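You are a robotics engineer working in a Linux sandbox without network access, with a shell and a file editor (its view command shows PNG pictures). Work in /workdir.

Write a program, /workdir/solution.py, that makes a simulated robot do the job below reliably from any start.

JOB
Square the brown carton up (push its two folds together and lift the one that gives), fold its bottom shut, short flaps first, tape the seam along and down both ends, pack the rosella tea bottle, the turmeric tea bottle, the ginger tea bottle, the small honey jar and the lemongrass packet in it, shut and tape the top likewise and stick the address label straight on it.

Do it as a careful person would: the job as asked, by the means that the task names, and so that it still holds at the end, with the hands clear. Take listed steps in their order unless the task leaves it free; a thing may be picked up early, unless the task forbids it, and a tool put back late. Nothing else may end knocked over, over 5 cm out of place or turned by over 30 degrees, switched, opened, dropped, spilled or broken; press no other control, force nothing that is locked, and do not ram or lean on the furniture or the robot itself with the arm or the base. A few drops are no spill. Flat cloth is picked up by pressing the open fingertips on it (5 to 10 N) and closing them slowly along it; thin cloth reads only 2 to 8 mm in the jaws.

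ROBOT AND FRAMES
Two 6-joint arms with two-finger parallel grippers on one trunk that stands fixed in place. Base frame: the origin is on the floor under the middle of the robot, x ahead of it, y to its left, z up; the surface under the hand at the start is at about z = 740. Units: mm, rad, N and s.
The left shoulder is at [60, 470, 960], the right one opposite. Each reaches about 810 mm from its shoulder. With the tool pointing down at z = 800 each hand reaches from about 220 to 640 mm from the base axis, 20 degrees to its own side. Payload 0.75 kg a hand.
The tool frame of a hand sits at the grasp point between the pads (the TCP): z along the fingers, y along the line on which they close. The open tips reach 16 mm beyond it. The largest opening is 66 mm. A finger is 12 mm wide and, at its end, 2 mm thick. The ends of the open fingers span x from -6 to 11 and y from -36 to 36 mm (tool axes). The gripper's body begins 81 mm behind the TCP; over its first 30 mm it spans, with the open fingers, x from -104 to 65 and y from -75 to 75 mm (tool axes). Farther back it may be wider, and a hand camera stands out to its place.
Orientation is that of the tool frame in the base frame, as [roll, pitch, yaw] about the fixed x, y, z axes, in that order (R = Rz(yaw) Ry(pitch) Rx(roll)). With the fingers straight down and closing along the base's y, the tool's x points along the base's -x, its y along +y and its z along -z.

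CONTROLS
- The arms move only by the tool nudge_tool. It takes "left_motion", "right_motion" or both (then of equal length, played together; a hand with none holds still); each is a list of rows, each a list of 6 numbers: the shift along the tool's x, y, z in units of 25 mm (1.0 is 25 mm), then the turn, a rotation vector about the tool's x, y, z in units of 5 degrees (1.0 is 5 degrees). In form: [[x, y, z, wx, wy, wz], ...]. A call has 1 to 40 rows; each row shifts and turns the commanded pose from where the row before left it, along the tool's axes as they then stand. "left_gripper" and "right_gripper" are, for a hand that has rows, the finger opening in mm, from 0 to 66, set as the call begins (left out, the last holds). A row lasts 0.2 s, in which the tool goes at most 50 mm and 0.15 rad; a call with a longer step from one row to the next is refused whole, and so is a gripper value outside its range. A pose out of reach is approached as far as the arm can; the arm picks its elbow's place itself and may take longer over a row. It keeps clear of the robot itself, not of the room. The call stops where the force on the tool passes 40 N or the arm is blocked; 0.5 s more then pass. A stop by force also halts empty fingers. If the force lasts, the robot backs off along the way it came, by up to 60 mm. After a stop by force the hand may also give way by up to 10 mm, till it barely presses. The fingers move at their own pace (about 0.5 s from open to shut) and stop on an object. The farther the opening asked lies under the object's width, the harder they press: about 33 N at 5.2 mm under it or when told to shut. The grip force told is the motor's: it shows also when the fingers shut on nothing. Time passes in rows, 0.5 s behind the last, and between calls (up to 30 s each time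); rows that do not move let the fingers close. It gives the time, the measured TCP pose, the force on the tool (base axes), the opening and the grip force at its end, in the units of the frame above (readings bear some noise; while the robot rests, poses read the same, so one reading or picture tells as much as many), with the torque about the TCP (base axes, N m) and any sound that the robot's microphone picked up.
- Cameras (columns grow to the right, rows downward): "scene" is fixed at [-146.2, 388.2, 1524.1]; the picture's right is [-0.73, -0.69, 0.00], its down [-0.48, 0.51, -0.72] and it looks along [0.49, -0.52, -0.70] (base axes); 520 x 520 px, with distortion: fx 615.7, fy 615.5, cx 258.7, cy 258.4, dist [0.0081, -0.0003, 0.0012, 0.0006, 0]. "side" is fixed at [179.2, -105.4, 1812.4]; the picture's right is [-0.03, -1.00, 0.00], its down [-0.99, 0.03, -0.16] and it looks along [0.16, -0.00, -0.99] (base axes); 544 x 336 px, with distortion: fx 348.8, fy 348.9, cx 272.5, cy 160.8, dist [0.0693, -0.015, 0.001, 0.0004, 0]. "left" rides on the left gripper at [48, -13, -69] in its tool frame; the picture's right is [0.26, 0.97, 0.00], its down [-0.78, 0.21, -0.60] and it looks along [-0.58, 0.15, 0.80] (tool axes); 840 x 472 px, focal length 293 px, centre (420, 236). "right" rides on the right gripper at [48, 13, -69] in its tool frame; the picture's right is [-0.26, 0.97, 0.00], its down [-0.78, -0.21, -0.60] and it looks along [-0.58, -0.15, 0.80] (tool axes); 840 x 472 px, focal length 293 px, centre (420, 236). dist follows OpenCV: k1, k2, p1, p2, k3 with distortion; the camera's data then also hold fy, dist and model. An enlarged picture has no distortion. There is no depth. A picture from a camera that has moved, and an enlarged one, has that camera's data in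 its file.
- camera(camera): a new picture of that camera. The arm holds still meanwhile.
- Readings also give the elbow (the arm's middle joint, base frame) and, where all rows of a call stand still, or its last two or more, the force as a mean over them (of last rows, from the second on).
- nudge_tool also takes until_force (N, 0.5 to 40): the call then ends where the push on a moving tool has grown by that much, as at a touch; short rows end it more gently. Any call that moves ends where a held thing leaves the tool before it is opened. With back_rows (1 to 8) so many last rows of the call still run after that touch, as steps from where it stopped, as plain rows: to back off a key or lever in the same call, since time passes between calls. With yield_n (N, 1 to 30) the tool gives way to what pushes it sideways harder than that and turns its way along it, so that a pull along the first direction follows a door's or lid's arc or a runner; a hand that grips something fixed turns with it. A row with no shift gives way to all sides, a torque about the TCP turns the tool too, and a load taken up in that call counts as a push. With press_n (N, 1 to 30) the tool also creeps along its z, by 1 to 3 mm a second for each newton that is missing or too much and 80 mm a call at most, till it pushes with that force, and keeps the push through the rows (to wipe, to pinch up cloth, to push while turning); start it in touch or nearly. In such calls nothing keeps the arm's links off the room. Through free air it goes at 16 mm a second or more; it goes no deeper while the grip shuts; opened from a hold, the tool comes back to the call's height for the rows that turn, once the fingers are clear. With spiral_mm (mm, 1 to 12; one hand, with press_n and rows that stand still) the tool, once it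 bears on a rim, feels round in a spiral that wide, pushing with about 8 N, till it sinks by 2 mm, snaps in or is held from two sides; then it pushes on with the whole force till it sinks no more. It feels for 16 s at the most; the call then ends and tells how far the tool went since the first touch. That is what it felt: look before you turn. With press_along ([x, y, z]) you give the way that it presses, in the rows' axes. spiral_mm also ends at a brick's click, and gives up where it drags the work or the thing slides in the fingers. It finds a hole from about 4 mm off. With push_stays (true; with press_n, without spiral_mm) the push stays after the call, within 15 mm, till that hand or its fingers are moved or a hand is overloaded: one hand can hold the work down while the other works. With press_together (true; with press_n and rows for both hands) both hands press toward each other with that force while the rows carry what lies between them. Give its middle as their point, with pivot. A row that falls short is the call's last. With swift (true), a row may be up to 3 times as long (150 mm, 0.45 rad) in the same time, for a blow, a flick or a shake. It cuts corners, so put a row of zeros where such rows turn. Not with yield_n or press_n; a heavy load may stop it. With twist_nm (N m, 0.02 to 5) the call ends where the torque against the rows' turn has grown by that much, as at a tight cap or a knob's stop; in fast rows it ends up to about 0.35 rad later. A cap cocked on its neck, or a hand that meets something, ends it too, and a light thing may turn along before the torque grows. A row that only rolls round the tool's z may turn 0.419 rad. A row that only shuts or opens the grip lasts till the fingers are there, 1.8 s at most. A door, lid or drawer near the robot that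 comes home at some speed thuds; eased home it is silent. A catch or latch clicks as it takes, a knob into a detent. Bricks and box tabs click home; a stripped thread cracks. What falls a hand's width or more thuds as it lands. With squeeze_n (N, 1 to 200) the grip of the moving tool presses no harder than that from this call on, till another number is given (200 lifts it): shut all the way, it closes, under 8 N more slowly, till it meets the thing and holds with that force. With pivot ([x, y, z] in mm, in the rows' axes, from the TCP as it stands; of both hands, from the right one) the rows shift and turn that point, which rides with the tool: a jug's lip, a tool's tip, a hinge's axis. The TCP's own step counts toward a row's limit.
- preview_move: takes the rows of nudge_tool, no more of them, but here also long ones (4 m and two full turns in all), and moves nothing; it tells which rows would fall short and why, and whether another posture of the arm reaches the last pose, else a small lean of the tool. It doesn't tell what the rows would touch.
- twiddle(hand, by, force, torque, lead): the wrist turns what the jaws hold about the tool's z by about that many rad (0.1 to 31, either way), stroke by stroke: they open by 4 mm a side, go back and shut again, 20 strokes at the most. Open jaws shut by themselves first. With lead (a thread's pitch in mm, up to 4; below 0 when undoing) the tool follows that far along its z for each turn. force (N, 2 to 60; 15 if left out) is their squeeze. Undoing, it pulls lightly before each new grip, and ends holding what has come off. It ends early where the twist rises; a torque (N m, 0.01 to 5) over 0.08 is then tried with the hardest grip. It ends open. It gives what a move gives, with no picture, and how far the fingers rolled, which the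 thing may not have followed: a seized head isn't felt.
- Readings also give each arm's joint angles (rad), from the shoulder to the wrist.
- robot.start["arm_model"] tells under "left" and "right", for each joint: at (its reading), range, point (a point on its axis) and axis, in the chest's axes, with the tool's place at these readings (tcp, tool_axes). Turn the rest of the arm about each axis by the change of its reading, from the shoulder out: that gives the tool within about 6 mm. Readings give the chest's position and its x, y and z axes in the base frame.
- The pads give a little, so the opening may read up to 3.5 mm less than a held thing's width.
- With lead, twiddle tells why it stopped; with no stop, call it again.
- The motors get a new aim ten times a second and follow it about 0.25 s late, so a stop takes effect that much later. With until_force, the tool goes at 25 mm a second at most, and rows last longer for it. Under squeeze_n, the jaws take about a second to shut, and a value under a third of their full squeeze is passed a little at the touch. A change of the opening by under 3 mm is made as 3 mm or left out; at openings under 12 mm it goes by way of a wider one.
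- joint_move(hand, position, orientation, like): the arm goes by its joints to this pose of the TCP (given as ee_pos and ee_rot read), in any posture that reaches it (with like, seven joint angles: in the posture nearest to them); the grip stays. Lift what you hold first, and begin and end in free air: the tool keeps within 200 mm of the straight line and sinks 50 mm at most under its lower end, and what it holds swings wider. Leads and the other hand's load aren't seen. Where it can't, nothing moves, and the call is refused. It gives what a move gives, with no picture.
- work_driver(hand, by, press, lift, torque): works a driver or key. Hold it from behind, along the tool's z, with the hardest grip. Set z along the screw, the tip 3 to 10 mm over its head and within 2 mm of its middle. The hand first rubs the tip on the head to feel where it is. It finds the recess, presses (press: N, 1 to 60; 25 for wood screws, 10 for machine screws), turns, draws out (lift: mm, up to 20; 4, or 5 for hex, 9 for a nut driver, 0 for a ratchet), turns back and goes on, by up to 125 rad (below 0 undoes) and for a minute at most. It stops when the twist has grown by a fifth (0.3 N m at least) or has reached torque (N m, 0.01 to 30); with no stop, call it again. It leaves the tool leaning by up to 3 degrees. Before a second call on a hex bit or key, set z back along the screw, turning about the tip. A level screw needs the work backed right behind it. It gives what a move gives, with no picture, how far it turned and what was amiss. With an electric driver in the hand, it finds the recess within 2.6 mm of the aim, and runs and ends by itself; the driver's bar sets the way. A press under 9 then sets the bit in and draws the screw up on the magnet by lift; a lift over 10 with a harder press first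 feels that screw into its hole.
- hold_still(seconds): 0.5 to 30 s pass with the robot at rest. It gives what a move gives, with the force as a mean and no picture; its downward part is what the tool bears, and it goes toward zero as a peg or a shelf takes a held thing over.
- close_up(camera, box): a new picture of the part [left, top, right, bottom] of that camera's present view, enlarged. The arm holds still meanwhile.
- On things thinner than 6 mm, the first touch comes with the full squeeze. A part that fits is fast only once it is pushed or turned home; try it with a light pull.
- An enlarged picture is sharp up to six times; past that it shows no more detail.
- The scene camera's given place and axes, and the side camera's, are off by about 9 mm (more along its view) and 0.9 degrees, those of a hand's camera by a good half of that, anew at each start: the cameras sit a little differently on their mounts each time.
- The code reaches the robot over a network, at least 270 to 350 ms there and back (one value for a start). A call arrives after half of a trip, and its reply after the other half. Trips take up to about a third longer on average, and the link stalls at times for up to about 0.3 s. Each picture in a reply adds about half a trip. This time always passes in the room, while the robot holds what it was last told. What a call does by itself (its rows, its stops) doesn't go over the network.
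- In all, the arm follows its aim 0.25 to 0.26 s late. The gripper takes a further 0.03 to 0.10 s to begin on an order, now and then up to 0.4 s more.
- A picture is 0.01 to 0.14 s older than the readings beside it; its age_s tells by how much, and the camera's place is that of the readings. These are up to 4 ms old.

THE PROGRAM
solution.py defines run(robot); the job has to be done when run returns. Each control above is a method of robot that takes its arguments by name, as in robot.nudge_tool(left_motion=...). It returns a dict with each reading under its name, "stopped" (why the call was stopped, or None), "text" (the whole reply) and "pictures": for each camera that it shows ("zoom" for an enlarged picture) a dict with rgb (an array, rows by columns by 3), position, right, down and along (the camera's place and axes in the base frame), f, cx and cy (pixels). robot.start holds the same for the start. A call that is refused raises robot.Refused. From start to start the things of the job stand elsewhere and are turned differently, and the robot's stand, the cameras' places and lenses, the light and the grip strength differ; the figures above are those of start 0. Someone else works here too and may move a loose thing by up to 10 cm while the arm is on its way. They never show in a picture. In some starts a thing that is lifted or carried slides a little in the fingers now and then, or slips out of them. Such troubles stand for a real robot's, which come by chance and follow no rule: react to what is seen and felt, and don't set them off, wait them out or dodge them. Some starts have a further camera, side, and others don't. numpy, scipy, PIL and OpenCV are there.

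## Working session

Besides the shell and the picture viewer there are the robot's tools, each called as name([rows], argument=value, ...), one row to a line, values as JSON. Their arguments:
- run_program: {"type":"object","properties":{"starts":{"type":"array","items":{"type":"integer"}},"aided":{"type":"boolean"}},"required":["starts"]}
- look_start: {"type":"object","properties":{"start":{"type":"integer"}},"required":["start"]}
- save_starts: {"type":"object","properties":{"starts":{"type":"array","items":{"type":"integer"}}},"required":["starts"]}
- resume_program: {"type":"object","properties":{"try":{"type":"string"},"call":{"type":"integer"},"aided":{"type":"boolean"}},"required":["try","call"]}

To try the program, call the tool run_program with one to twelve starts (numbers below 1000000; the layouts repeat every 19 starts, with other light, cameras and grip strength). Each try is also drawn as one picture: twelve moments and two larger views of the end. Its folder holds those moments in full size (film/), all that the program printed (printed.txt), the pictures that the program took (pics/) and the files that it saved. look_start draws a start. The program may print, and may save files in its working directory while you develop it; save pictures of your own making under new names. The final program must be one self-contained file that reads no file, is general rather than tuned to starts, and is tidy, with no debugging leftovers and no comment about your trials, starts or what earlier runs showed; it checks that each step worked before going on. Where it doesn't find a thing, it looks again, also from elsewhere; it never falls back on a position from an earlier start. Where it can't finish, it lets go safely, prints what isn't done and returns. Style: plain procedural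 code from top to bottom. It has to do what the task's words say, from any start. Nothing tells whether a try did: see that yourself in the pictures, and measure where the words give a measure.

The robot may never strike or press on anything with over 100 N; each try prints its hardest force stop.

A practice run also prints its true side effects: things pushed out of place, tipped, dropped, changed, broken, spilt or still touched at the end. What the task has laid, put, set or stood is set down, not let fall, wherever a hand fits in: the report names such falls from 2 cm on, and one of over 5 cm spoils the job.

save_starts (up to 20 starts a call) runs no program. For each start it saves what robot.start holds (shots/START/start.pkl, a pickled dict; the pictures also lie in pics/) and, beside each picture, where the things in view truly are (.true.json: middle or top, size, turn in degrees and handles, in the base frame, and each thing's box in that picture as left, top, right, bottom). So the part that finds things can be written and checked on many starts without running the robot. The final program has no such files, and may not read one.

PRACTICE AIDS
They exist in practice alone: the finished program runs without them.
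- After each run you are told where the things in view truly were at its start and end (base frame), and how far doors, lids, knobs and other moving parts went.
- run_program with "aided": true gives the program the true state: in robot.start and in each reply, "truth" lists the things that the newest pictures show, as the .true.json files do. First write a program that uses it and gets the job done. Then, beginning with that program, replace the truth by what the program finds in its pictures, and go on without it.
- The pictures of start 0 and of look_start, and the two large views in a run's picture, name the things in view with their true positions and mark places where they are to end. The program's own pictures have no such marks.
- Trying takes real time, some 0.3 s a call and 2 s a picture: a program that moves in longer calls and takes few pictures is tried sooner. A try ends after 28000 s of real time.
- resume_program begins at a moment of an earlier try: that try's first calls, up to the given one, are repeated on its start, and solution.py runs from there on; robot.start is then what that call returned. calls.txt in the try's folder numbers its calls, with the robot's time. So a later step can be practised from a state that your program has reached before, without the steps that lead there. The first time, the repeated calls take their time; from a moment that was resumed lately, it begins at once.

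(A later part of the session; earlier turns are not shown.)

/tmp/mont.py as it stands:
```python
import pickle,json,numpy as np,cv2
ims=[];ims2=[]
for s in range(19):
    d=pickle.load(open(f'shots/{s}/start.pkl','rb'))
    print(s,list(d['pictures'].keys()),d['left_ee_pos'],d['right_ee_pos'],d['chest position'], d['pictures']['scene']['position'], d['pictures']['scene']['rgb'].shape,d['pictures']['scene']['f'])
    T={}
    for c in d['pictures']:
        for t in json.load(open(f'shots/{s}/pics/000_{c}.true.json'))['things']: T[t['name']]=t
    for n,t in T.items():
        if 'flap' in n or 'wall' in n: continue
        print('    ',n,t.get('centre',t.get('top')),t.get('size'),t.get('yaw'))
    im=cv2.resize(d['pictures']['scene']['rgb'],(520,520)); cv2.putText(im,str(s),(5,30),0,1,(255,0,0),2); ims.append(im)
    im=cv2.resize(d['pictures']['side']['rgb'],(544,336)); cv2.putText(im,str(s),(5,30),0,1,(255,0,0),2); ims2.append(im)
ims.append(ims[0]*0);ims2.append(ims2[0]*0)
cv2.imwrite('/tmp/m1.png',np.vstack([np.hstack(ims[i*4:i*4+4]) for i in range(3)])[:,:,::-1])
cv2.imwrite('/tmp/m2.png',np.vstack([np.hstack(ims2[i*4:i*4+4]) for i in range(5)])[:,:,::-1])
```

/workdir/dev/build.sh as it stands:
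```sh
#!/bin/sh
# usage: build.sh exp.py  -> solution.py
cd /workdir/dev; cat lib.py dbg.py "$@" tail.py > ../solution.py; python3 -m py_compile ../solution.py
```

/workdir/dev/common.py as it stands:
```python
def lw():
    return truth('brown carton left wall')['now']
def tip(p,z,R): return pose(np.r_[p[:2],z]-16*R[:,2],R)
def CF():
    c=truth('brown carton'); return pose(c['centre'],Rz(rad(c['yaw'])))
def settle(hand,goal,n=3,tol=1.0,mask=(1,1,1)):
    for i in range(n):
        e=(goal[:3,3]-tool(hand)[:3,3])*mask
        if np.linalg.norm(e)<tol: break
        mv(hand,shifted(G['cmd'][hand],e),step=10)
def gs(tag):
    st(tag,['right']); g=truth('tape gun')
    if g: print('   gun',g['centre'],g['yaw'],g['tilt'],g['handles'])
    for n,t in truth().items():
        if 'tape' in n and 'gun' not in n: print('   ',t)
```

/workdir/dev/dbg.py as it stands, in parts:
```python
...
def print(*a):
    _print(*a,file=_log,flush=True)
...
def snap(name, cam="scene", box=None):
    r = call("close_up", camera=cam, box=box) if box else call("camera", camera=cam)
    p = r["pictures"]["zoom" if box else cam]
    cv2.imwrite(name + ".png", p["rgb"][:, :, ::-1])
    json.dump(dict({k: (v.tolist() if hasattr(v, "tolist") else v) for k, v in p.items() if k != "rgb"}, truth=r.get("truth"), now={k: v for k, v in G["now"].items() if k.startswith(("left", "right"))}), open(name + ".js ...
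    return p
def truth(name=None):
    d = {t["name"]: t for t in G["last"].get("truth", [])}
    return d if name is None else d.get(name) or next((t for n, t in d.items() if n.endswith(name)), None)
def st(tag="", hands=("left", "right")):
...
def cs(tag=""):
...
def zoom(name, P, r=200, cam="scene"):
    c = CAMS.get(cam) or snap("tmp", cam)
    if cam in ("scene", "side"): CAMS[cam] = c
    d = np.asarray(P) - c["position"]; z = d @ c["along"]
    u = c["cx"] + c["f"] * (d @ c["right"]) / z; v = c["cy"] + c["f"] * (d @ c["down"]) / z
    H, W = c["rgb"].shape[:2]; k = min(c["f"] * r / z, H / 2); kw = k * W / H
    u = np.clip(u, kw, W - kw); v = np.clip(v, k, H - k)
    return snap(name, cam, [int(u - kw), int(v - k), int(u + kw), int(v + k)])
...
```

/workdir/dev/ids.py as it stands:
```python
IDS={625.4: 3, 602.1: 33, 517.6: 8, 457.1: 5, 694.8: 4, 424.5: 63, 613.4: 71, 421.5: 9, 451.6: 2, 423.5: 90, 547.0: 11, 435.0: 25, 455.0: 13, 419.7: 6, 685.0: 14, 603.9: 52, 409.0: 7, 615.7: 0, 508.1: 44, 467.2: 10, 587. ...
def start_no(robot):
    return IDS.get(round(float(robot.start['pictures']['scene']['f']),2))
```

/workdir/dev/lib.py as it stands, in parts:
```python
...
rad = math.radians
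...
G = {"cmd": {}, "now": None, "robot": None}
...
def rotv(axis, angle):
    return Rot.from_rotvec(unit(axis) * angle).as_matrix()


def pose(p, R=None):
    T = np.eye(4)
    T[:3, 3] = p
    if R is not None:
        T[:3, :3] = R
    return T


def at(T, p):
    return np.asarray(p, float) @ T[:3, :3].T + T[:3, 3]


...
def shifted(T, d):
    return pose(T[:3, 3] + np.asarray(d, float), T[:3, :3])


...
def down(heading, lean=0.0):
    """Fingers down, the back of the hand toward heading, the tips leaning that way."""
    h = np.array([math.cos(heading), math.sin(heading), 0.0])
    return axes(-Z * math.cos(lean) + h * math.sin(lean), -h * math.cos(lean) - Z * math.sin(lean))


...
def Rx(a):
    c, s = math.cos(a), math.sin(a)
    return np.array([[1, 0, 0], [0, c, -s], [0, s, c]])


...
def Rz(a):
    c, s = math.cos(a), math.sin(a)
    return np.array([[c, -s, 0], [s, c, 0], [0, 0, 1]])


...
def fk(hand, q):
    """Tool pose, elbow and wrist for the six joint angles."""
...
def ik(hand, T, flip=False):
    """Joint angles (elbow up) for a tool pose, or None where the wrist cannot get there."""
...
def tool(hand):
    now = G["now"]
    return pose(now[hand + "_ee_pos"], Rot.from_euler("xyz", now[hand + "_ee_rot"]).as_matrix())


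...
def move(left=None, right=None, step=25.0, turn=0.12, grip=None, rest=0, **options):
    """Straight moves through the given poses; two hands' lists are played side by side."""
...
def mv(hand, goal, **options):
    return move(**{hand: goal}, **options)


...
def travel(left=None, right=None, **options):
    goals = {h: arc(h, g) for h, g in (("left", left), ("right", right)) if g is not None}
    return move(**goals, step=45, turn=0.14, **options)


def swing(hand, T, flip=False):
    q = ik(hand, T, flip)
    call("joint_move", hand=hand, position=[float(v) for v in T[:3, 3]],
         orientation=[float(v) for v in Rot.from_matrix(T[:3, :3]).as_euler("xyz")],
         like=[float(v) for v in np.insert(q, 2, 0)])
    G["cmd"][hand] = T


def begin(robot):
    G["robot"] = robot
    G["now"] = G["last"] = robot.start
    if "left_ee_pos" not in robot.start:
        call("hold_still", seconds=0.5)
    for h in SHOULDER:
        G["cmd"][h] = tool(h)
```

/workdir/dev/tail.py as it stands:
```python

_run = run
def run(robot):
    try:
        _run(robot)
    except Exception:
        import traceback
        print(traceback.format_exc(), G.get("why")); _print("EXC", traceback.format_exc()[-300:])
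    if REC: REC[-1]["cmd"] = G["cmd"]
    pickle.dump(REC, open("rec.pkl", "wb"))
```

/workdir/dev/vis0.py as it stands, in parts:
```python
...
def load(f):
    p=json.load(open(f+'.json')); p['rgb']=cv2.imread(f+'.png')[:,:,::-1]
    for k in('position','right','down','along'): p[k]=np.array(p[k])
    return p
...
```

run_program(starts=[14,33,6], aided=true)

```text
start 14: the program ran to its end; ended at 40 s after 23 calls; force stops 0; side effects: order label feed is still touched; picture: runs/017_start14/film.png
truly, at the start (base frame, mm): brown carton middle [363.0, -75.0, 742.0], turned -90.0 degrees; rosella tea bottle middle [421.0, 278.0, 795.0], turned 113.0 degrees; brown carton inside top [303.0, -75.0, 818.0], turned -90.0 degrees; turmeric tea bottle middle [247.0, 180.0, 795.0], turned -92.0 degrees; ginger tea bottle middle [251.0, 255.0, 795.0], turned -106.0 degrees; small honey jar middle [316.0, 140.0, 772.0], turned 88.0 degrees; lemongrass packet middle [334.0, 259.0, 770.0], turned 87.0 degrees; address label middle [478.0, 175.0, 815.0], turned -90.0 degrees; brown carton left wall middle [363.0, -40.0, 748.0], turned to 2.0 degrees (shut 90.0, open 0.0); brown carton left bottom flap middle [263.0, -40.0, 748.0], turned to 0.0 degrees (shut 90.0, open 0.0); brown carton front bottom flap middle [259.0, -75.0, 742.0], turned to 0.0 degrees (shut 90.0, open 0.0); brown carton left top flap middle [463.0, -40.0, 748.0], turned to 0.0 degrees (shut 90.0, open 0.0); brown carton front top flap middle [467.0, -75.0, 742.0], turned to 0.0 degrees (shut 90.0, open 0.0); brown carton back wall middle [363.0, -225.0, 751.0], turned to 178.0 degrees (shut 90.0, open 0.0); brown carton back bottom flap middle [259.0, -225.0, 751.0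], turned to 0.0 degrees (shut 90.0, open 0.0); brown carton back top flap middle [467.0, -225.0, 751.0], turned to 0.0 degrees (shut 90.0, open 0.0)
truly, at the end (base frame, mm): brown carton middle [407.0, -43.0, 742.0], turned -90.0 degrees; rosella tea bottle middle [421.0, 278.0, 795.0], turned 113.0 degrees; brown carton inside top [348.0, -42.0, 818.0], turned -90.0 degrees; turmeric tea bottle middle [247.0, 180.0, 795.0], turned -92.0 degrees; ginger tea bottle middle [251.0, 255.0, 795.0], turned -106.0 degrees; small honey jar middle [316.0, 140.0, 772.0], turned 88.0 degrees; lemongrass packet middle [334.0, 259.0, 770.0], turned 87.0 degrees; address label middle [478.0, 175.0, 815.0], turned -90.0 degrees; brown carton left wall middle [407.0, -7.0, 748.0], turned to 2.0 degrees (shut 90.0, open 0.0); brown carton back wall middle [407.0, -192.0, 751.0], turned to 178.0 degrees (shut 90.0, open 0.0); brown carton left top flap middle [507.0, -8.0, 748.0], turned to 0.0 degrees (shut 90.0, open 0.0); label feeder middle [504.0, 175.0, 777.0], turned -90.0 degrees; brown carton back bottom flap middle [303.0, -192.0, 751.0], turned to 0.0 degrees (shut 90.0, open 0.0); brown carton left bottom flap middle [307.0, -7.0, 748.0], turned to 0.0 degrees (shut 90.0, open 0.0); brown carton back top flap middle [510.0, -193.0, 751.0], turned to 0.0 degrees (shut 90.0, open 0.0); brown carton front top flap middle [511.0, -43.0, 742.0], turned to 0.0 degrees (shut 90.0, open 0.0)
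truly, parts that move: brown carton left wall turns from 90 (shut) to 0 (open) degrees: 2 at the start, 2 to 2 on the way, 2 at the end; brown carton left bottom flap turns from 90 (shut) to 0 (open) degrees: 0 at the start, 0 to 0 on the way, 0 at the end; brown carton front bottom flap turns from 90 (shut) to 0 (open) degrees: 0 at the start, 0 to 0 on the way, 0 at the end; brown carton left top flap turns from 90 (shut) to 0 (open) degrees: 0 at the start, 0 to 0 on the way, 0 at the end; brown carton front top flap turns from 90 (shut) to 0 (open) degrees: 0 at the start, 0 to 0 on the way, 0 at the end; brown carton back wall turns from 90 (shut) to 0 (open) degrees: 178 at the start, 178 to 178 on the way, 178 at the end; brown carton back bottom flap turns from 90 (shut) to 0 (open) degrees: 0 at the start, 0 to 0 on the way, 0 at the end; brown carton back top flap turns from 90 (shut) to 0 (open) degrees: 0 at the start, 0 to 0 on the way, 0 at the end

start 33: the program ran to its end; ended at 43 s after 23 calls; force stops 0; side effects: none; picture: runs/017_start33/film.png
truly, at the start (base frame, mm): brown carton middle [363.0, -75.0, 742.0], turned -90.0 degrees; rosella tea bottle middle [421.0, 278.0, 795.0], turned 113.0 degrees; brown carton inside top [303.0, -75.0, 818.0], turned -90.0 degrees; turmeric tea bottle middle [247.0, 180.0, 795.0], turned -92.0 degrees; ginger tea bottle middle [251.0, 255.0, 795.0], turned -106.0 degrees; small honey jar middle [316.0, 140.0, 772.0], turned 88.0 degrees; lemongrass packet middle [334.0, 259.0, 770.0], turned 87.0 degrees; address label middle [478.0, 175.0, 815.0], turned -90.0 degrees; brown carton left wall middle [363.0, -40.0, 748.0], turned to 2.0 degrees (shut 90.0, open 0.0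); brown carton left bottom flap middle [263.0, -40.0, 748.0], turned to 0.0 degrees (shut 90.0, open 0.0); brown carton front bottom flap middle [259.0, -75.0, 742.0], turned to 0.0 degrees (shut 90.0, open 0.0); brown carton left top flap middle [463.0, -40.0, 748.0], turned to 0.0 degrees (shut 90.0, open 0.0); brown carton front top flap middle [467.0, -75.0, 742.0], turned to 0.0 degrees (shut 90.0, open 0.0); brown carton back wall middle [363.0, -225.0, 751.0], turned to 178.0 degrees (shut 90.0, open 0.0); brown carton back bottom flap middle [259.0, -225.0, 751.0], turned to 0.0 degrees (shut 90.0, open 0.0); label feeder middle [504.0, 175.0, 777.0], turned -90.0 degrees
truly, at the end (base frame, mm): brown carton middle [425.0, -37.0, 742.0], turned -98.0 degrees; rosella tea bottle middle [421.0, 278.0, 795.0], turned 113.0 degrees; brown carton inside top [366.0, -29.0, 818.0], turned -98.0 degrees; turmeric tea bottle middle [247.0, 180.0, 795.0], turned -92.0 degrees; ginger tea bottle middle [251.0, 255.0, 795.0], turned -106.0 degrees; small honey jar middle [316.0, 140.0, 772.0], turned 88.0 degrees; lemongrass packet middle [334.0, 259.0, 770.0], turned 87.0 degrees; address label middle [478.0, 175.0, 815.0], turned -90.0 degrees; brown carton left wall middle [430.0, -3.0, 748.0], turned to 2.0 degrees (shut 90.0, open 0.0); brown carton front bottom flap middle [322.0, -22.0, 742.0], turned to 0.0 degrees (shut 90.0, open 0.0); brown carton left bottom flap middle [331.0, 12.0, 748.0], turned to 0.0 degrees (shut 90.0, open 0.0); brown carton front top flap middle [528.0, -52.0, 742.0], turned to 0.0 degrees (shut 90.0, open 0.0); brown carton back wall middle [403.0, -186.0, 751.0], turned to 178.0 degrees (shut 90.0, open 0.0); brown carton left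 top flap middle [529.0, -17.0, 748.0], turned to 0.0 degrees (shut 90.0, open 0.0); brown carton right bottom flap middle [299.0, -206.0, 744.0], turned to -0.0 degrees (shut 90.0, open 0.0); brown carton right wall middle [398.0, -221.0, 744.0], turned to 2.0 degrees (shut 90.0, open 0.0)
truly, parts that move: brown carton left wall turns from 90 (shut) to 0 (open) degrees: 2 at the start, 2 to 2 on the way, 2 at the end; brown carton left bottom flap turns from 90 (shut) to 0 (open) degrees: 0 at the start, 0 to 0 on the way, 0 at the end; brown carton front bottom flap turns from 90 (shut) to 0 (open) degrees: 0 at the start, 0 to 0 on the way, 0 at the end; brown carton left top flap turns from 90 (shut) to 0 (open) degrees: 0 at the start, 0 to 0 on the way, 0 at the end; brown carton front top flap turns from 90 (shut) to 0 (open) degrees: 0 at the start, 0 to 0 on the way, 0 at the end; brown carton back wall turns from 90 (shut) to 0 (open) degrees: 178 at the start, 178 to 178 on the way, 178 at the end; brown carton back bottom flap turns from 90 (shut) to 0 (open) degrees: 0 at the start, -0.6 to 0 on the way, -0.6 at the end; brown carton back top flap turns from 90 (shut) to 0 (open) degrees: 0 at the start, 0 to 0 on the way, 0 at the end

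start 6: the program ran to its end; ended at 56 s after 31 calls; force stops 0; side effects: order gun is still touched; picture: runs/017_start6/film.png
truly, at the start (base frame, mm): brown carton middle [363.0, -175.0, 742.0], turned -90.0 degrees; rosella tea bottle middle [500.0, -28.0, 795.0], turned 103.0 degrees; brown carton inside top [303.0, -175.0, 818.0], turned -90.0 degrees; turmeric tea bottle middle [288.0, 209.0, 795.0], turned 49.0 degrees; ginger tea bottle middle [360.0, 232.0, 795.0], turned -72.0 degrees; small honey jar middle [352.0, -26.0, 772.0], turned -101.0 degrees; lemongrass packet middle [356.0, 114.0, 770.0], turned 95.0 degrees; address label middle [478.0, 75.0, 815.0], turned -90.0 degrees; brown carton left wall middle [363.0, -140.0, 748.0], turned to 2.0 degrees (shut 90.0, open 0.0); brown carton left bottom flap middle [263.0, -140.0, 748.0], turned to 0.0 degrees (shut 90.0, open 0.0); brown carton front bottom flap middle [259.0, -175.0, 742.0], turned to 0.0 degrees (shut 90.0, open 0.0); brown carton left top flap middle [463.0, -140.0, 748.0], turned to 0.0 degrees (shut 90.0, open 0.0); brown carton front top flap middle [467.0, -175.0, 742.0], turned to 0.0 degrees (shut 90.0, open 0.0); brown carton back wall middle [363.0, -325.0, 751.0], turned to 178.0 degrees (shut 90.0, open 0.0); brown carton back bottom flap middle [259.0, -325.0, 751.0], turned to 0.0 degrees (shut 90.0, open 0.0); brown carton right wall middle [363.0, -360.0, 744.0], turned to 2.0 degrees (shut 90.0, open 0.0)
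truly, at the end (base frame, mm): brown carton middle [363.0, -175.0, 742.0], turned -90.0 degrees; rosella tea bottle middle [500.0, -28.0, 795.0], turned 103.0 degrees; brown carton inside top [303.0, -175.0, 818.0], turned -90.0 degrees; turmeric tea bottle middle [288.0, 209.0, 795.0], turned 49.0 degrees; ginger tea bottle middle [360.0, 232.0, 795.0], turned -72.0 degrees; small honey jar middle [352.0, -26.0, 772.0], turned -101.0 degrees; lemongrass packet middle [356.0, 114.0, 770.0], turned 95.0 degrees; address label middle [478.0, 75.0, 815.0], turned -90.0 degrees; blue tape gun middle [380.0, -346.0, 941.0], turned 13.0 degrees; brown carton left bottom flap middle [263.0, -140.0, 748.0], turned to 0.0 degrees (shut 90.0, open 0.0); brown carton left wall middle [363.0, -140.0, 748.0], turned to 2.0 degrees (shut 90.0, open 0.0); brown carton front bottom flap middle [259.0, -175.0, 742.0], turned to 0.0 degrees (shut 90.0, open 0.0); brown carton left top flap middle [463.0, -140.0, 748.0], turned to 0.0 degrees (shut 90.0, open 0.0); label feeder middle [504.0, 75.0, 777.0], turned -90.0 degrees; brown carton front top flap middle [467.0, -175.0, 742.0], turned to 0.0 degrees (shut 90.0, open 0.0); brown carton back wall middle [363.0, -325.0, 751.0], turned to 178.0 degrees (shut 90.0, open 0.0)
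truly, parts that move: brown carton left wall turns from 90 (shut) to 0 (open) degrees: 2 at the start, 2 to 2 on the way, 2 at the end; brown carton left bottom flap turns from 90 (shut) to 0 (open) degrees: 0 at the start, 0 to 0 on the way, 0 at the end; brown carton front bottom flap turns from 90 (shut) to 0 (open) degrees: 0 at the start, 0 to 0 on the way, 0 at the end; brown carton left top flap turns from 90 (shut) to 0 (open) degrees: 0 at the start, 0 to 0 on the way, 0 at the end; brown carton front top flap turns from 90 (shut) to 0 (open) degrees: 0 at the start, 0 to 0 on the way, 0 at the end; brown carton back wall turns from 90 (shut) to 0 (open) degrees: 178 at the start, 178 to 178 on the way, 178 at the end; brown carton back bottom flap turns from 90 (shut) to 0 (open) degrees: 0 at the start, 0 to 0 on the way, 0 at the end; brown carton right wall turns from 90 (shut) to 0 (open) degrees: 2 at the start, 2 to 2 on the way, 2 at the end
```

```bash
cd /workdir/dev; ./log | sed 's/ w=\[[^]]*\]//g'; ./mont.py -c 4 -w 450 'z?' 'h?' 'r?' 'i?'
```

```text
## /workdir/runs/017_start14
 C=[407.0, -42.0, 742.0] yaw=-90.0 tilt=0 bb=0 bt=0 bw=178 fb=0 ft=0 lb=0 lt=0 lw=2
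l t=21.1 | l p=[416.1 67.1 779.1] e=[9.1 -16.6 37.8] F=[-13. 10.7 32.7] g=48.7
touch t=23.0 | r p=[405.2 -321.7 789.] e=[-1.8 8.2 -0.2] F=[1.9 1.7 0.4] g=50.0 STOP stopped in row 5 (right hand): touch
hov t=24.3 | r p=[405.7 -325.7 793.2] e=[-1.3 4.2 -4.] F=[5.5 -0.3 -6.9] g=50.0
rin t=25.6 | r p=[405.4 -317.7 793.7] e=[-1.6 3.2 -0.8] F=[2.6 -0.8 -2.7] g=50.0
rin t=26.9 | r p=[406.3 -309.5 793.8] e=[-0.7 2.4 2.5] F=[0. -1.3 1.9] g=50.0
rin t=28.2 | r p=[405.6 -300.2 791.3] e=[-1.4 2.7 3.3] F=[-2.2 -0.2 4.1] g=50.0
rin t=29.4 | r p=[404.6 -290.9 790.8] e=[-2.4 3. 3.6] F=[-4.6 0.1 3.9] g=50.0
 C=[407.0, -43.0, 742.0] yaw=-90.0 tilt=0 bb=0 bt=0 bw=178 ft=0 lb=0 lt=0 lw=2
push t=31.6 | l p=[415.6 66.9 778.7] e=[8.6 -16.8 37.4] F=[-3. 2. 1.] g=49.9 | r p=[403.1 -273.1 791.3] e=[-3.9 2.8 0.1] F=[-1.8 -1.6 -1.] g=50.0
 C=[407.0, -43.0, 742.0] yaw=-90.0 tilt=0 bb=0 bt=0 bw=178 lb=0 lt=0 lw=2 rw=2
lift t=32.9 | l p=[415.6 66.9 778.7] e=[8.6 -16.8 37.4] F=[-2.8 3.3 1.3] g=49.9 | r p=[402.5 -268.6 795.3] e=[-4.5 2.3 -3.9] F=[0.3 0. -4.6] g=50.0
 C=[407.0, -43.0, 742.0] yaw=-90.0 tilt=0 bb=0 bt=0 bw=178 lb=0 lt=0 lw=2 rw=2
lift t=34.1 | l p=[415.6 66.9 778.7] e=[8.6 -16.8 37.4] F=[-3.5 2.4 1.] g=49.9 | r p=[402.6 -263.7 802.6] e=[-4.4 2.2 -4.6] F=[0.9 -0.9 -5.3] g=50.0
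 C=[407.0, -43.0, 742.0] yaw=-90.0 tilt=0 bb=0 bt=0 bw=178 lb=0 lt=0 lw=2 rw=2
lift t=35.4 | l p=[415.6 66.9 778.7] e=[8.6 -16.8 37.4] F=[-3.4 3.2 1.1] g=49.9 | r p=[402.6 -259. 810.7] e=[-4.4 1.9 -4.5] F=[1.1 0.1 -5.9] g=50.0
 C=[407.0, -43.0, 742.0] yaw=-90.0 tilt=0 bb=0 bt=0 bw=178 lb=0 lt=0 lw=2 rw=2
lift t=36.7 | l p=[415.6 66.9 778.7] e=[8.6 -16.8 37.4] F=[-2.8 2.5 1.2] g=49.9 | r p=[401.6 -254. 818.4] e=[-5.4 1.9 -4.8] F=[0.4 -1. -5.4] g=50.0
 C=[407.0, -43.0, 742.0] yaw=-90.0 tilt=0 bb=0 bt=0 bw=178 lb=0 lt=0 lw=2 rw=2
lift t=37.9 | l p=[415.6 66.9 778.7] e=[8.6 -16.8 37.4] F=[-3.4 1.9 0.8] g=49.9 | r p=[402.5 -249.8 826.] e=[-4.5 1.1 -5.2] F=[-0.2 -0.1 -4.9] g=50.0
 C=[407.0, -43.0, 742.0] yaw=-90.0 tilt=0 bb=0 bt=0 bw=178 lb=0 lt=0 lw=2 rw=2
 C=[407.0, -43.0, 742.0] yaw=-90.0 tilt=0 bb=0 bt=0 bw=178 ft=0 lb=0 lt=0 lw=2
## /workdir/runs/017_start33
 C=[408.0, -41.0, 742.0] yaw=-90.0 tilt=0 bb=0 bt=0 bw=178 fb=0 ft=0 lb=0 lt=0 lw=2
l t=18.4 | l p=[386.8 -55.9 764.] e=[5.2 -1.8 13.1] F=[-6.3 9.8 14.4] g=49.5
touch t=21.7 | r p=[286.3 -312.2 757.8] e=[2.3 5.1 0.1] F=[0. 1.5 0.] g=0.0 STOP stopped in row 13 (right hand): touch
hov t=23.1 | r p=[284.9 -313. 763.2] e=[0.9 4.3 -3.5] F=[1.4 1.9 -6.1] g=0.0
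rin t=24.3 | r p=[285.3 -306.1 763.6] e=[1.3 0.2 0.3] F=[-3.6 -4.2 2.8] g=0.0
rin t=25.5 | r p=[287.4 -295.9 762.] e=[3.4 -0.6 2.5] F=[-3.1 -6.9 7.3] g=0.0
rin t=26.7 | r p=[285.1 -287.5 758.5] e=[1.1 -3.2 1.2] F=[-6.1 -9.6 9.1] g=0.0
 C=[422.0, -39.0, 745.0] yaw=-97.0 tilt=2 bb=-0.5 bt=0 bw=178 fb=0 ft=0 lb=0 lt=0 lw=2
a10 t=28.8 | l p=[387.6 -58. 767.4] e=[6. -3.9 16.5] F=[-1.1 0.6 1.1] g=50.2 | r p=[283.9 -283.1 772.4] e=[-1. 1.2 -3.6] F=[-0.2 -1.1 -5.7] g=0.0
 C=[425.0, -37.0, 742.0] yaw=-98.0 tilt=0 bb=-0.6 bw=178 fb=0 ft=0 lb=0 lw=2 rb=-0 rw=2
a20 t=30.0 | l p=[387.6 -58. 767.4] e=[6. -3.9 16.5] F=[-1.1 1.2 1.6] g=50.2 | r p=[285.4 -282. 782.7] e=[-2.3 2.3 -3.8] F=[-1.1 0.6 -4.9] g=0.0
 C=[425.0, -37.0, 742.0] yaw=-98.0 tilt=0 bb=-0.6 bw=178 fb=0 ft=0 lb=0 lw=2 rb=-0 rw=2
a35 t=31.4 | l p=[387.6 -58. 767.4] e=[6. -3.9 16.5] F=[-0.5 0. 0.6] g=50.2 | r p=[292.4 -282.7 797.7] e=[-2.8 1.6 -3.1] F=[-1.3 0.4 -5.1] g=0.0
 C=[425.0, -37.0, 742.0] yaw=-98.0 tilt=0 bb=-0.6 bw=178 fb=0 ft=0 lb=0 lw=2 rb=-0 rw=2
a50 t=32.8 | l p=[387.6 -58. 767.4] e=[6. -3.9 16.5] F=[-0.2 0.4 0.1] g=50.2 | r p=[303. -282.2 807.9] e=[-3.1 2.1 -4.8] F=[-0.2 0.9 -5.2] g=0.0
 C=[425.0, -37.0, 742.0] yaw=-98.0 tilt=0 bb=-0.6 bw=178 fb=0 ft=0 lb=0 lw=2 rb=-0 rw=2
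a65 t=34.2 | l p=[387.6 -58. 767.4] e=[6. -3.9 16.5] F=[-0.4 -0.1 1.3] g=50.2 | r p=[317. -283. 816.9] e=[-2.8 1.3 -4.5] F=[-0.4 -0.1 -5.] g=0.0
 C=[425.0, -37.0, 742.0] yaw=-98.0 tilt=0 bb=-0.6 bw=178 fb=0 ft=0 lb=0 lw=2 rb=-0 rw=2
 C=[425.0, -37.0, 742.0] yaw=-98.0 tilt=0 bb=-0.6 bw=178 fb=0 ft=0 lb=0 lw=2 rb=-0 rw=2
released C=[425.0, -37.0, 742.0] yaw=-98.0 tilt=0 bw=178 fb=0 ft=0 lb=0 lt=0 lw=2 rb=-0 rw=2
 C=[425.0, -37.0, 742.0] yaw=-98.0 tilt=0 bw=178 fb=0 ft=0 lb=0 lt=0 lw=2 rb=-0 rw=2
## /workdir/runs/017_start6
shut t=15.9 | r p=[267.9 -603.9 767.6] e=[-1. 7.1 -4.1] F=[-1. 0.5 1.] g=22.0
 gun [372.0, -571.0, 769.0] 10.0 0 [[283.0, -605.0, 769.0]]
stood t=22.1 | r p=[460.9 -571.4 986.6] e=[-4.7 0.4 -5.8] F=[-8.6 2.8 -3.7] g=21.8
 gun [521.0, -542.0, 883.0] 12.0 61 [[478.0, -569.0, 964.0]]
up t=24.1 | r p=[463.3 -571.8 1061.2] e=[-2.3 -0. -11.2] F=[-4.1 1.1 -8.] g=21.6
 gun [488.0, -546.0, 941.0] 24.0 80 [[475.0, -570.0, 1032.0]]
over t=29.7 | r p=[358.9 -202.8 1068.1] e=[-4.1 -2.8 -4.3] F=[-4.7 -6.7 -8.7] g=21.6
 gun [397.0, -178.0, 951.0] 6.0 74 [[372.0, -198.0, 1041.0]]
over t=31.8 | r p=[359.9 -201.8 1069.4] e=[-3.1 -1.8 -3.] F=[-6.4 -5.7 -8.5] g=21.6
 gun [374.0, -176.0, 947.0] 23.0 86 [[367.0, -197.0, 1039.0]]
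touch t=41.4 | r p=[360.1 -201. 1030.6] e=[-2.9 -1. 0.2] F=[-4.5 -4.1 -3.] g=21.8 STOP stopped in row 11 (right hand): touch
touch t=41.4 | r p=[360.1 -201. 1030.6] e=[-2.9 -1. 0.2] F=[-4.5 -4.1 -3.] g=21.8 STOP stopped in row 11 (right hand): touch
 gun [374.0, -176.0, 908.0] 19.0 86 [[368.0, -196.0, 1001.0]]
press t=42.6 | r p=[362.2 -199. 1030.2] e=[-0.8 1. 7.8] F=[4. 4. 14.] g=21.8
 gun [376.0, -174.0, 908.0] 16.0 86 [[369.0, -194.0, 1001.0]]
roll t=44.4 | r p=[361.5 -230.8 1030.3] e=[-1.5 4.2 7.9] F=[4.5 5. 11.5] g=21.8
 gun [377.0, -204.0, 909.0] 27.0 85 [[369.0, -225.0, 1001.0]]
roll t=46.2 | r p=[361.6 -265. 1029.9] e=[-1.4 5. 7.5] F=[3.9 4. 12.] g=21.8
 gun [380.0, -237.0, 909.0] 26.0 84 [[370.0, -259.0, 1001.0]]
roll t=49.4 | r p=[363.2 -301.1 1028.2] e=[0.2 3.9 5.8] F=[4.7 4.2 11.1] g=21.8
 gun [384.0, -274.0, 908.0] 20.0 83 [[373.0, -296.0, 1000.0]]
roll t=51.2 | r p=[363.2 -338.3 1026.1] e=[0.2 1.7 3.7] F=[4.6 1.6 8.5] g=21.8
 gun [387.0, -312.0, 906.0] 15.0 82 [[373.0, -333.0, 998.0]]
lift t=54.7 | r p=[360.3 -369.5 1062.1] e=[-2.7 0.5 -10.3] F=[1.2 1.2 -8.] g=21.6
 gun [380.0, -346.0, 941.0] 12.0 84 [[370.0, -366.0, 1033.0]]
 C=[363.0, -175.0, 742.0] yaw=-90.0 tilt=0 bw=178 fb=0 ft=0 lb=0 lt=0 lw=2
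 t=54.7 | r p=[360.3 -369.5 1062.1] e=[-2.7 0.5 -10.3] F=[1.2 1.2 -8.] g=21.6
 gun [380.0, -346.0, 941.0] 13.0 84 [[370.0, -366.0, 1034.0]]
['/workdir/runs/017_start33', '/workdir/runs/017_start6', '/workdir/runs/017_start14'] 12
```

View /tmp/a.png

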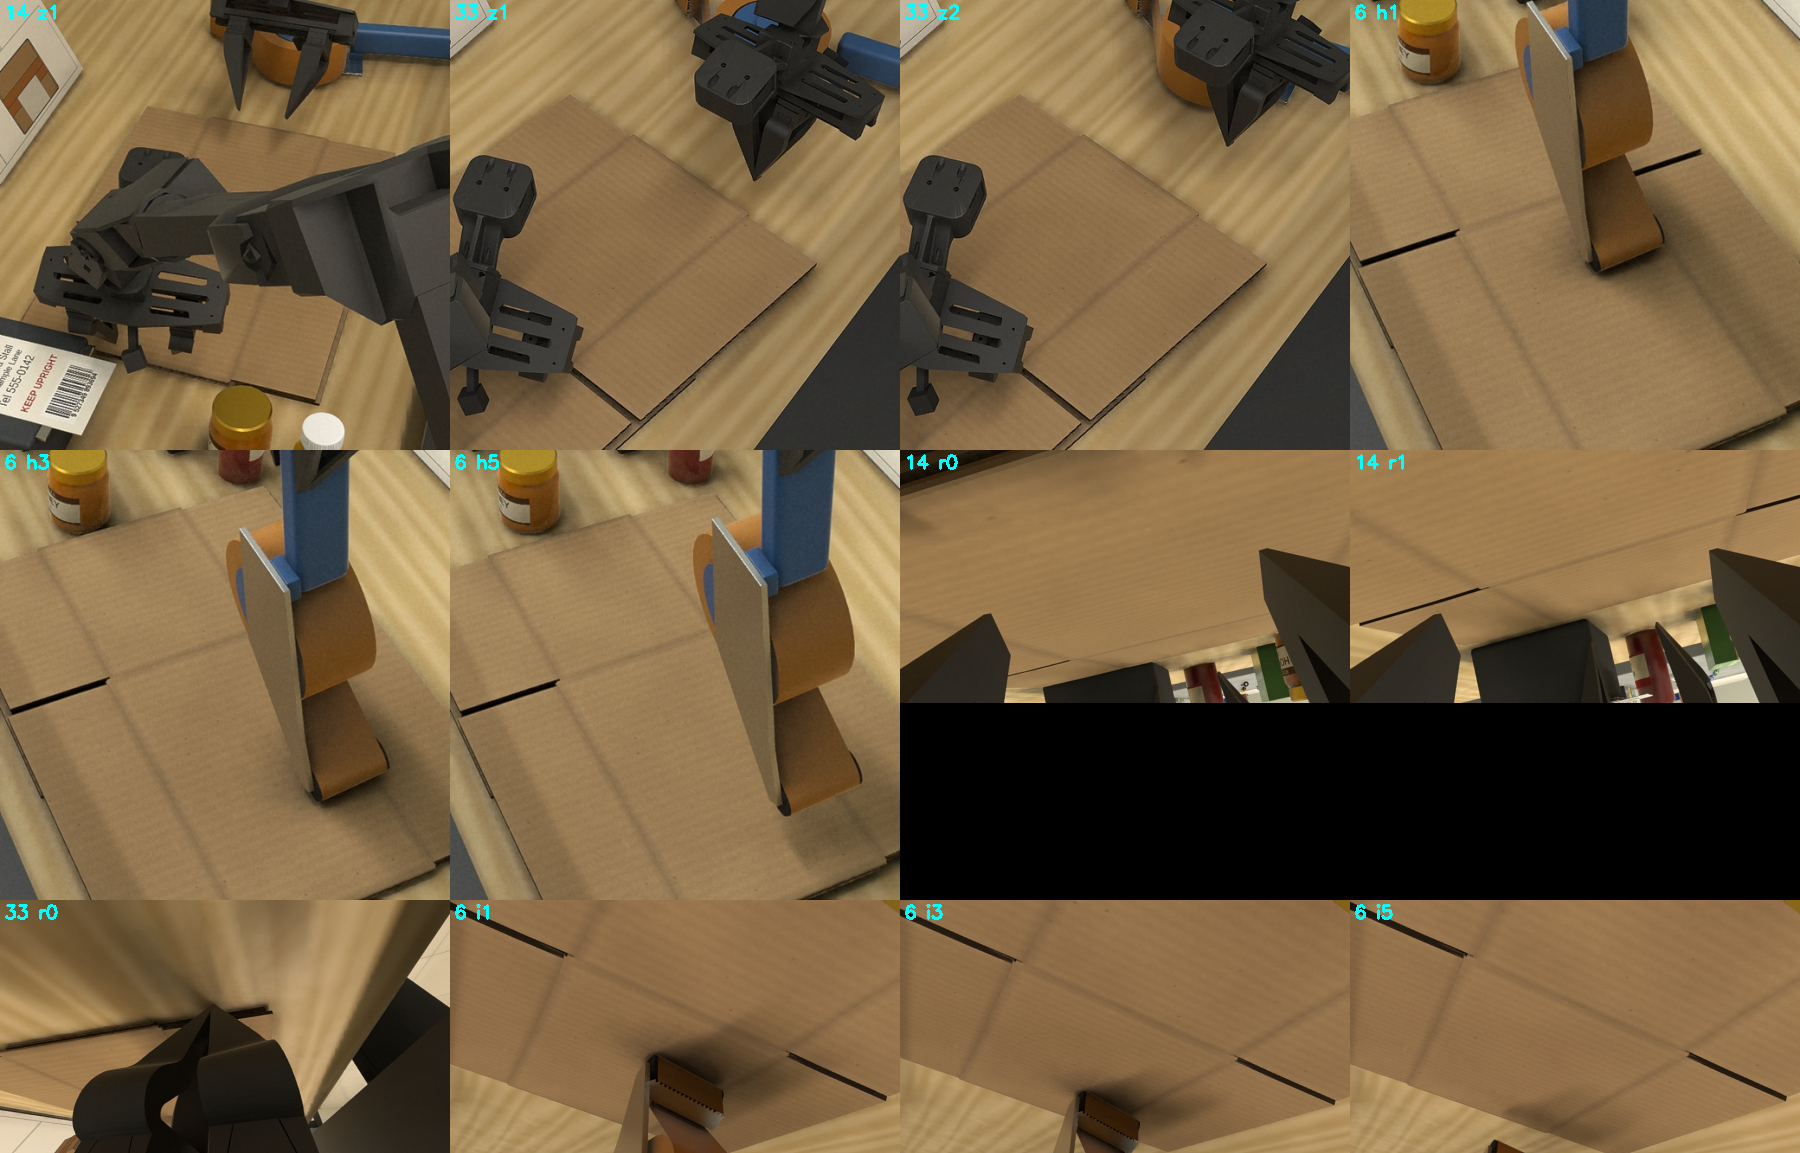

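```bash
cd /workdir/dev; cat > fit.py <<'E'
import pickle,glob,numpy as np,sys
from lib import *
import matplotlib; matplotlib.use('Agg')
E
python3 fit.py 2>&1 | tail -1
cat > fit.py <<'E'
import pickle,glob,numpy as np,sys,cv2
from lib import *
np.set_printoptions(precision=4,suppress=True,linewidth=200)
D=[]
for f in sorted(glob.glob('/workdir/runs/*/rec.pkl')):
    R=pickle.load(open(f,'rb')); prev=None
    for r in R:
        rp=r['reply']
        if 'left_ee_pos' not in rp: continue
        if prev is not None and 'cmd' in r and r['name']=='nudge_tool' and not rp.get('stopped') and 'press_n' not in r['args']:
            for h in ('left','right'):
                if h+'_motion' not in r['args']: continue
                q=np.delete(np.array(rp[h+'_joint angles']),2); q0=np.delete(np.array(prev[h+'_joint angles']),2)
                qc=min([a for a in (ik(h,r['cmd'][h]),ik(h,r['cmd'][h],True)) if a is not None] or [q*9],key=lambda a:np.abs(a-q).sum())
                if rp[h+'_ee_pos'][2]>785 and np.abs(q-qc).max()<.06 and not (15<rp[h+'_finger_gap']<25):
                    D.append(np.r_[q-q0,q-qc,q,h=='left',int(f.split('start')[1].split('/')[0])])
        prev=rp
D=np.array(D); print(len(D))
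im=np.full((600,1500,3),255,np.uint8)
for j in range(6):
    ox,oy=(j%3)*500+250,(j//3)*300+150
    cv2.line(im,(ox-240,oy),(ox+240,oy),(0,0,0),1); cv2.line(im,(ox,oy-140),(ox,oy+140),(0,0,0),1)
    for v in(-.01,.01): cv2.line(im,(ox-240,oy-int(v*6000)),(ox+240,oy-int(v*6000)),(200,200,200),1)
    for d in D:
        x=np.arcsinh(d[j]/.005)*38
        cv2.circle(im,(ox+int(x),oy-int(d[6+j]*6000)),3,(0,0,255) if d[18] else (255,0,0),-1 if d[19]==14 else 1)
    for h in(0,1):
        m=(np.abs(D[:,j])>.01)&(D[:,18]==h)
        A=np.c_[np.sign(D[m,j]),np.ones(m.sum())]; c=np.linalg.lstsq(A,D[m,6+j],rcond=None)[0]
        print(j,h,m.sum(),c,np.median(np.abs(D[m,6+j]-A@c)))
cv2.imwrite('/tmp/a.png',im)
E
python3 fit.py
```

```text
ModuleNotFoundError: No module named 'matplotlib'
106
0 0 53 [-0.0012  0.0014] 0.0026693521327371696
0 1 25 [-0.0022  0.002 ] 0.0020911839421764557
1 0 56 [-0.0084  0.008 ] 0.002593214463231773
1 1 27 [-0.0095  0.0106] 0.005374706337939079
2 0 44 [-0.0046  0.0036] 0.003668518208899907
2 1 28 [-0.0034 -0.0017] 0.005192983727572724
3 0 45 [-0.0021  0.0081] 0.008399297113747642
3 1 26 [-0.0073 -0.0043] 0.003032162911535679
4 0 56 [-0.0027  0.0026] 0.00520761047187977
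4 1 30 [-0.0026  0.0043] 0.004090057703018346
5 0 55 [-0.0035 -0.0073] 0.005218983688526385
5 1 29 [-0.0076 -0.0006] 0.00411011530668556
```

View /tmp/a.png

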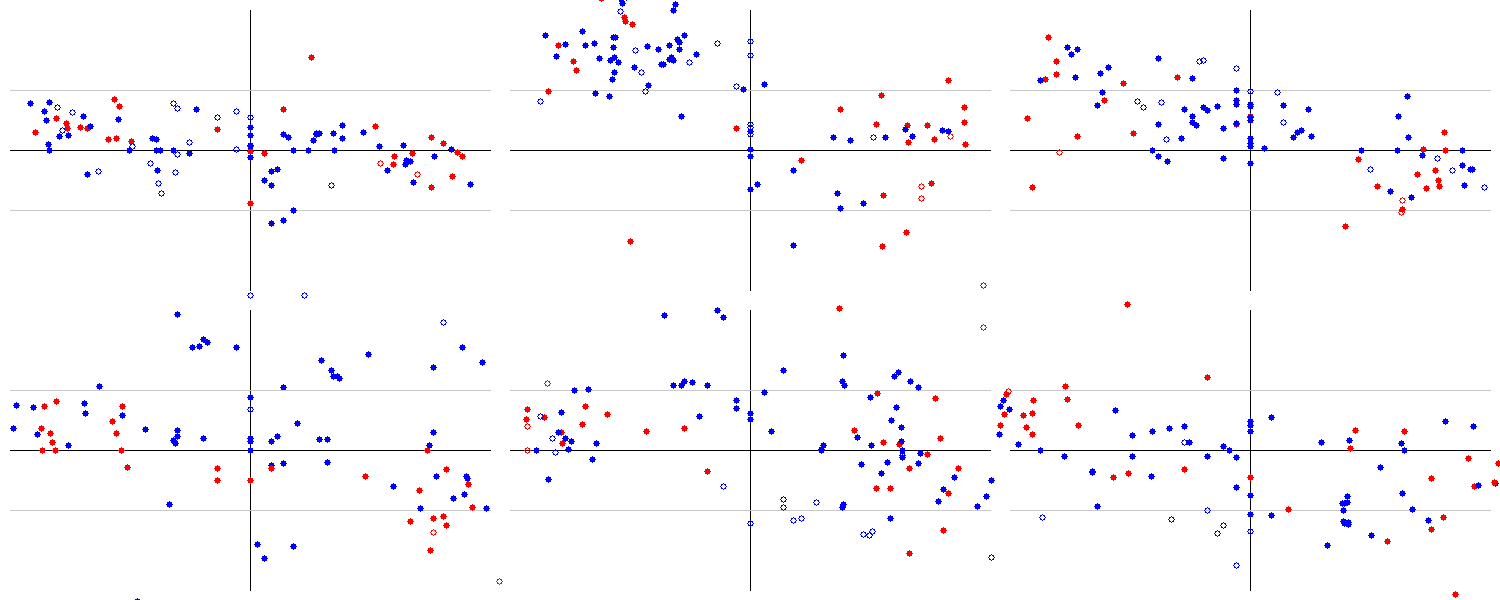

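```bash
cd /workdir/dev; cat >> common.py <<'E'
def rel(hand,d,**o): return mv(hand,shifted(G['cmd'][hand],d),**o)
def touch(hand,n=5,far=70):
    rel(hand,[0,0,-far],step=5,until_force=n); st('touch',[hand]); return tool(hand)[2,3]
E
cat > e6.py <<'E'
def calib():
    rng=np.random.default_rng(1)
    for P in (dict(left=pose([330,120,930],down(rad(-50),rad(10))),right=pose([330,-350,900],down(rad(20),rad(10)))),
              dict(left=pose([380,30,930],down(rad(-70),rad(50))),right=pose([400,-250,950],down(rad(60),rad(40))))):
        for h in P: swing(h,P[h])
        q0={h:ik(h,P[h]) for h in P}
        for i in range(22):
            amp=(.06,.03,.015)[i%3]
            move(**{h:fk(h,q0[h]+rng.uniform(-amp,amp,6))[0] for h in P},step=(6,25)[i%2],rest=2*(i%4==0))
def gun_test():
    R=down(0)
    travel(left=pose([330,200,950],R),right=pose([400,-520,950],R),grip=66)
    snap('g0','right')
    g=truth('tape gun')
    T=pose(g['centre'],Rz(rad(g['yaw'])))
    R=down(rad(g['yaw']))
    p=at(T,[-105,-17,0])
    swing('right',pose(p+[0,0,70],R)); settle('right',pose(p+[0,0,70],R))
    mv('right',pose(p,R),step=10); settle('right',pose(p,R))
    mv('right',G['cmd']['right'],grip=0,rest=4)
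    nose=at(T,[153,-17,-29]); ax=T[:3,1]
    mv('right',[pose(nose+rotv(ax,rad(a))@(p-nose),R) for a in range(10,71,10)],step=15)
    rel('right',[0,0,80],step=15)
    z=G['cmd']['right'][2,3]
    mv('right',pose([363,-120,z],down(0,rad(16))),step=20,rest=4)
    mv('right',pose([363,-120,z],down(0)),step=20,rest=2); snap('tmp'); gs('over')
    lean=truth('tape gun')['tilt']-90
    mv('right',pose([363,-120,z],down(0,rad(lean))),step=20,rest=2); gs('level')
    W=pose([300,60,900],down(rad(-80),rad(55))); travel(left=W)
    touch('right')
    rel('right',[0,0,-9],step=5); gs('press')
    rel('right',[0,-50,0],step=5); gs('roll')
    zoom(f'h1',[363,-200,800],150)
    P=at(G['cmd']['right'],[0,0,246])+[0,-33,0]
    def pitch(a,d=(0,0,0)):
        nonlocal P
        T0=G['cmd']['right']; n=8
        mv('right',[pose(P+np.array(d)*k/n+Rx(rad(a*k/n))@(T0[:3,3]-P),Rx(rad(a*k/n))@T0[:3,:3]) for k in range(1,n+1)],step=12); P=P+d
    pitch(45); gs('lean45'); pitch(0,(0,-50,0)); gs('roll'); zoom(f'h2',[363,-240,800],150); snap('i2','left',[300,20,600,190])
    pitch(-45); pitch(-35); gs('lean-35'); pitch(0,(0,-50,0)); gs('roll'); zoom(f'h3',[363,-240,800],150); snap('i3','left',[300,20,600,190])
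    pitch(35,(0,-40,40)); zoom(f'h4',[363,-240,800],150); gs('up'); cs()
def run(robot):
    n=start_no(robot)
    begin(robot)
    {14:calib,33:calib,6:gun_test}[n]()
E
./build.sh ids.py common.py e6.py
```

```text
(no output)
```

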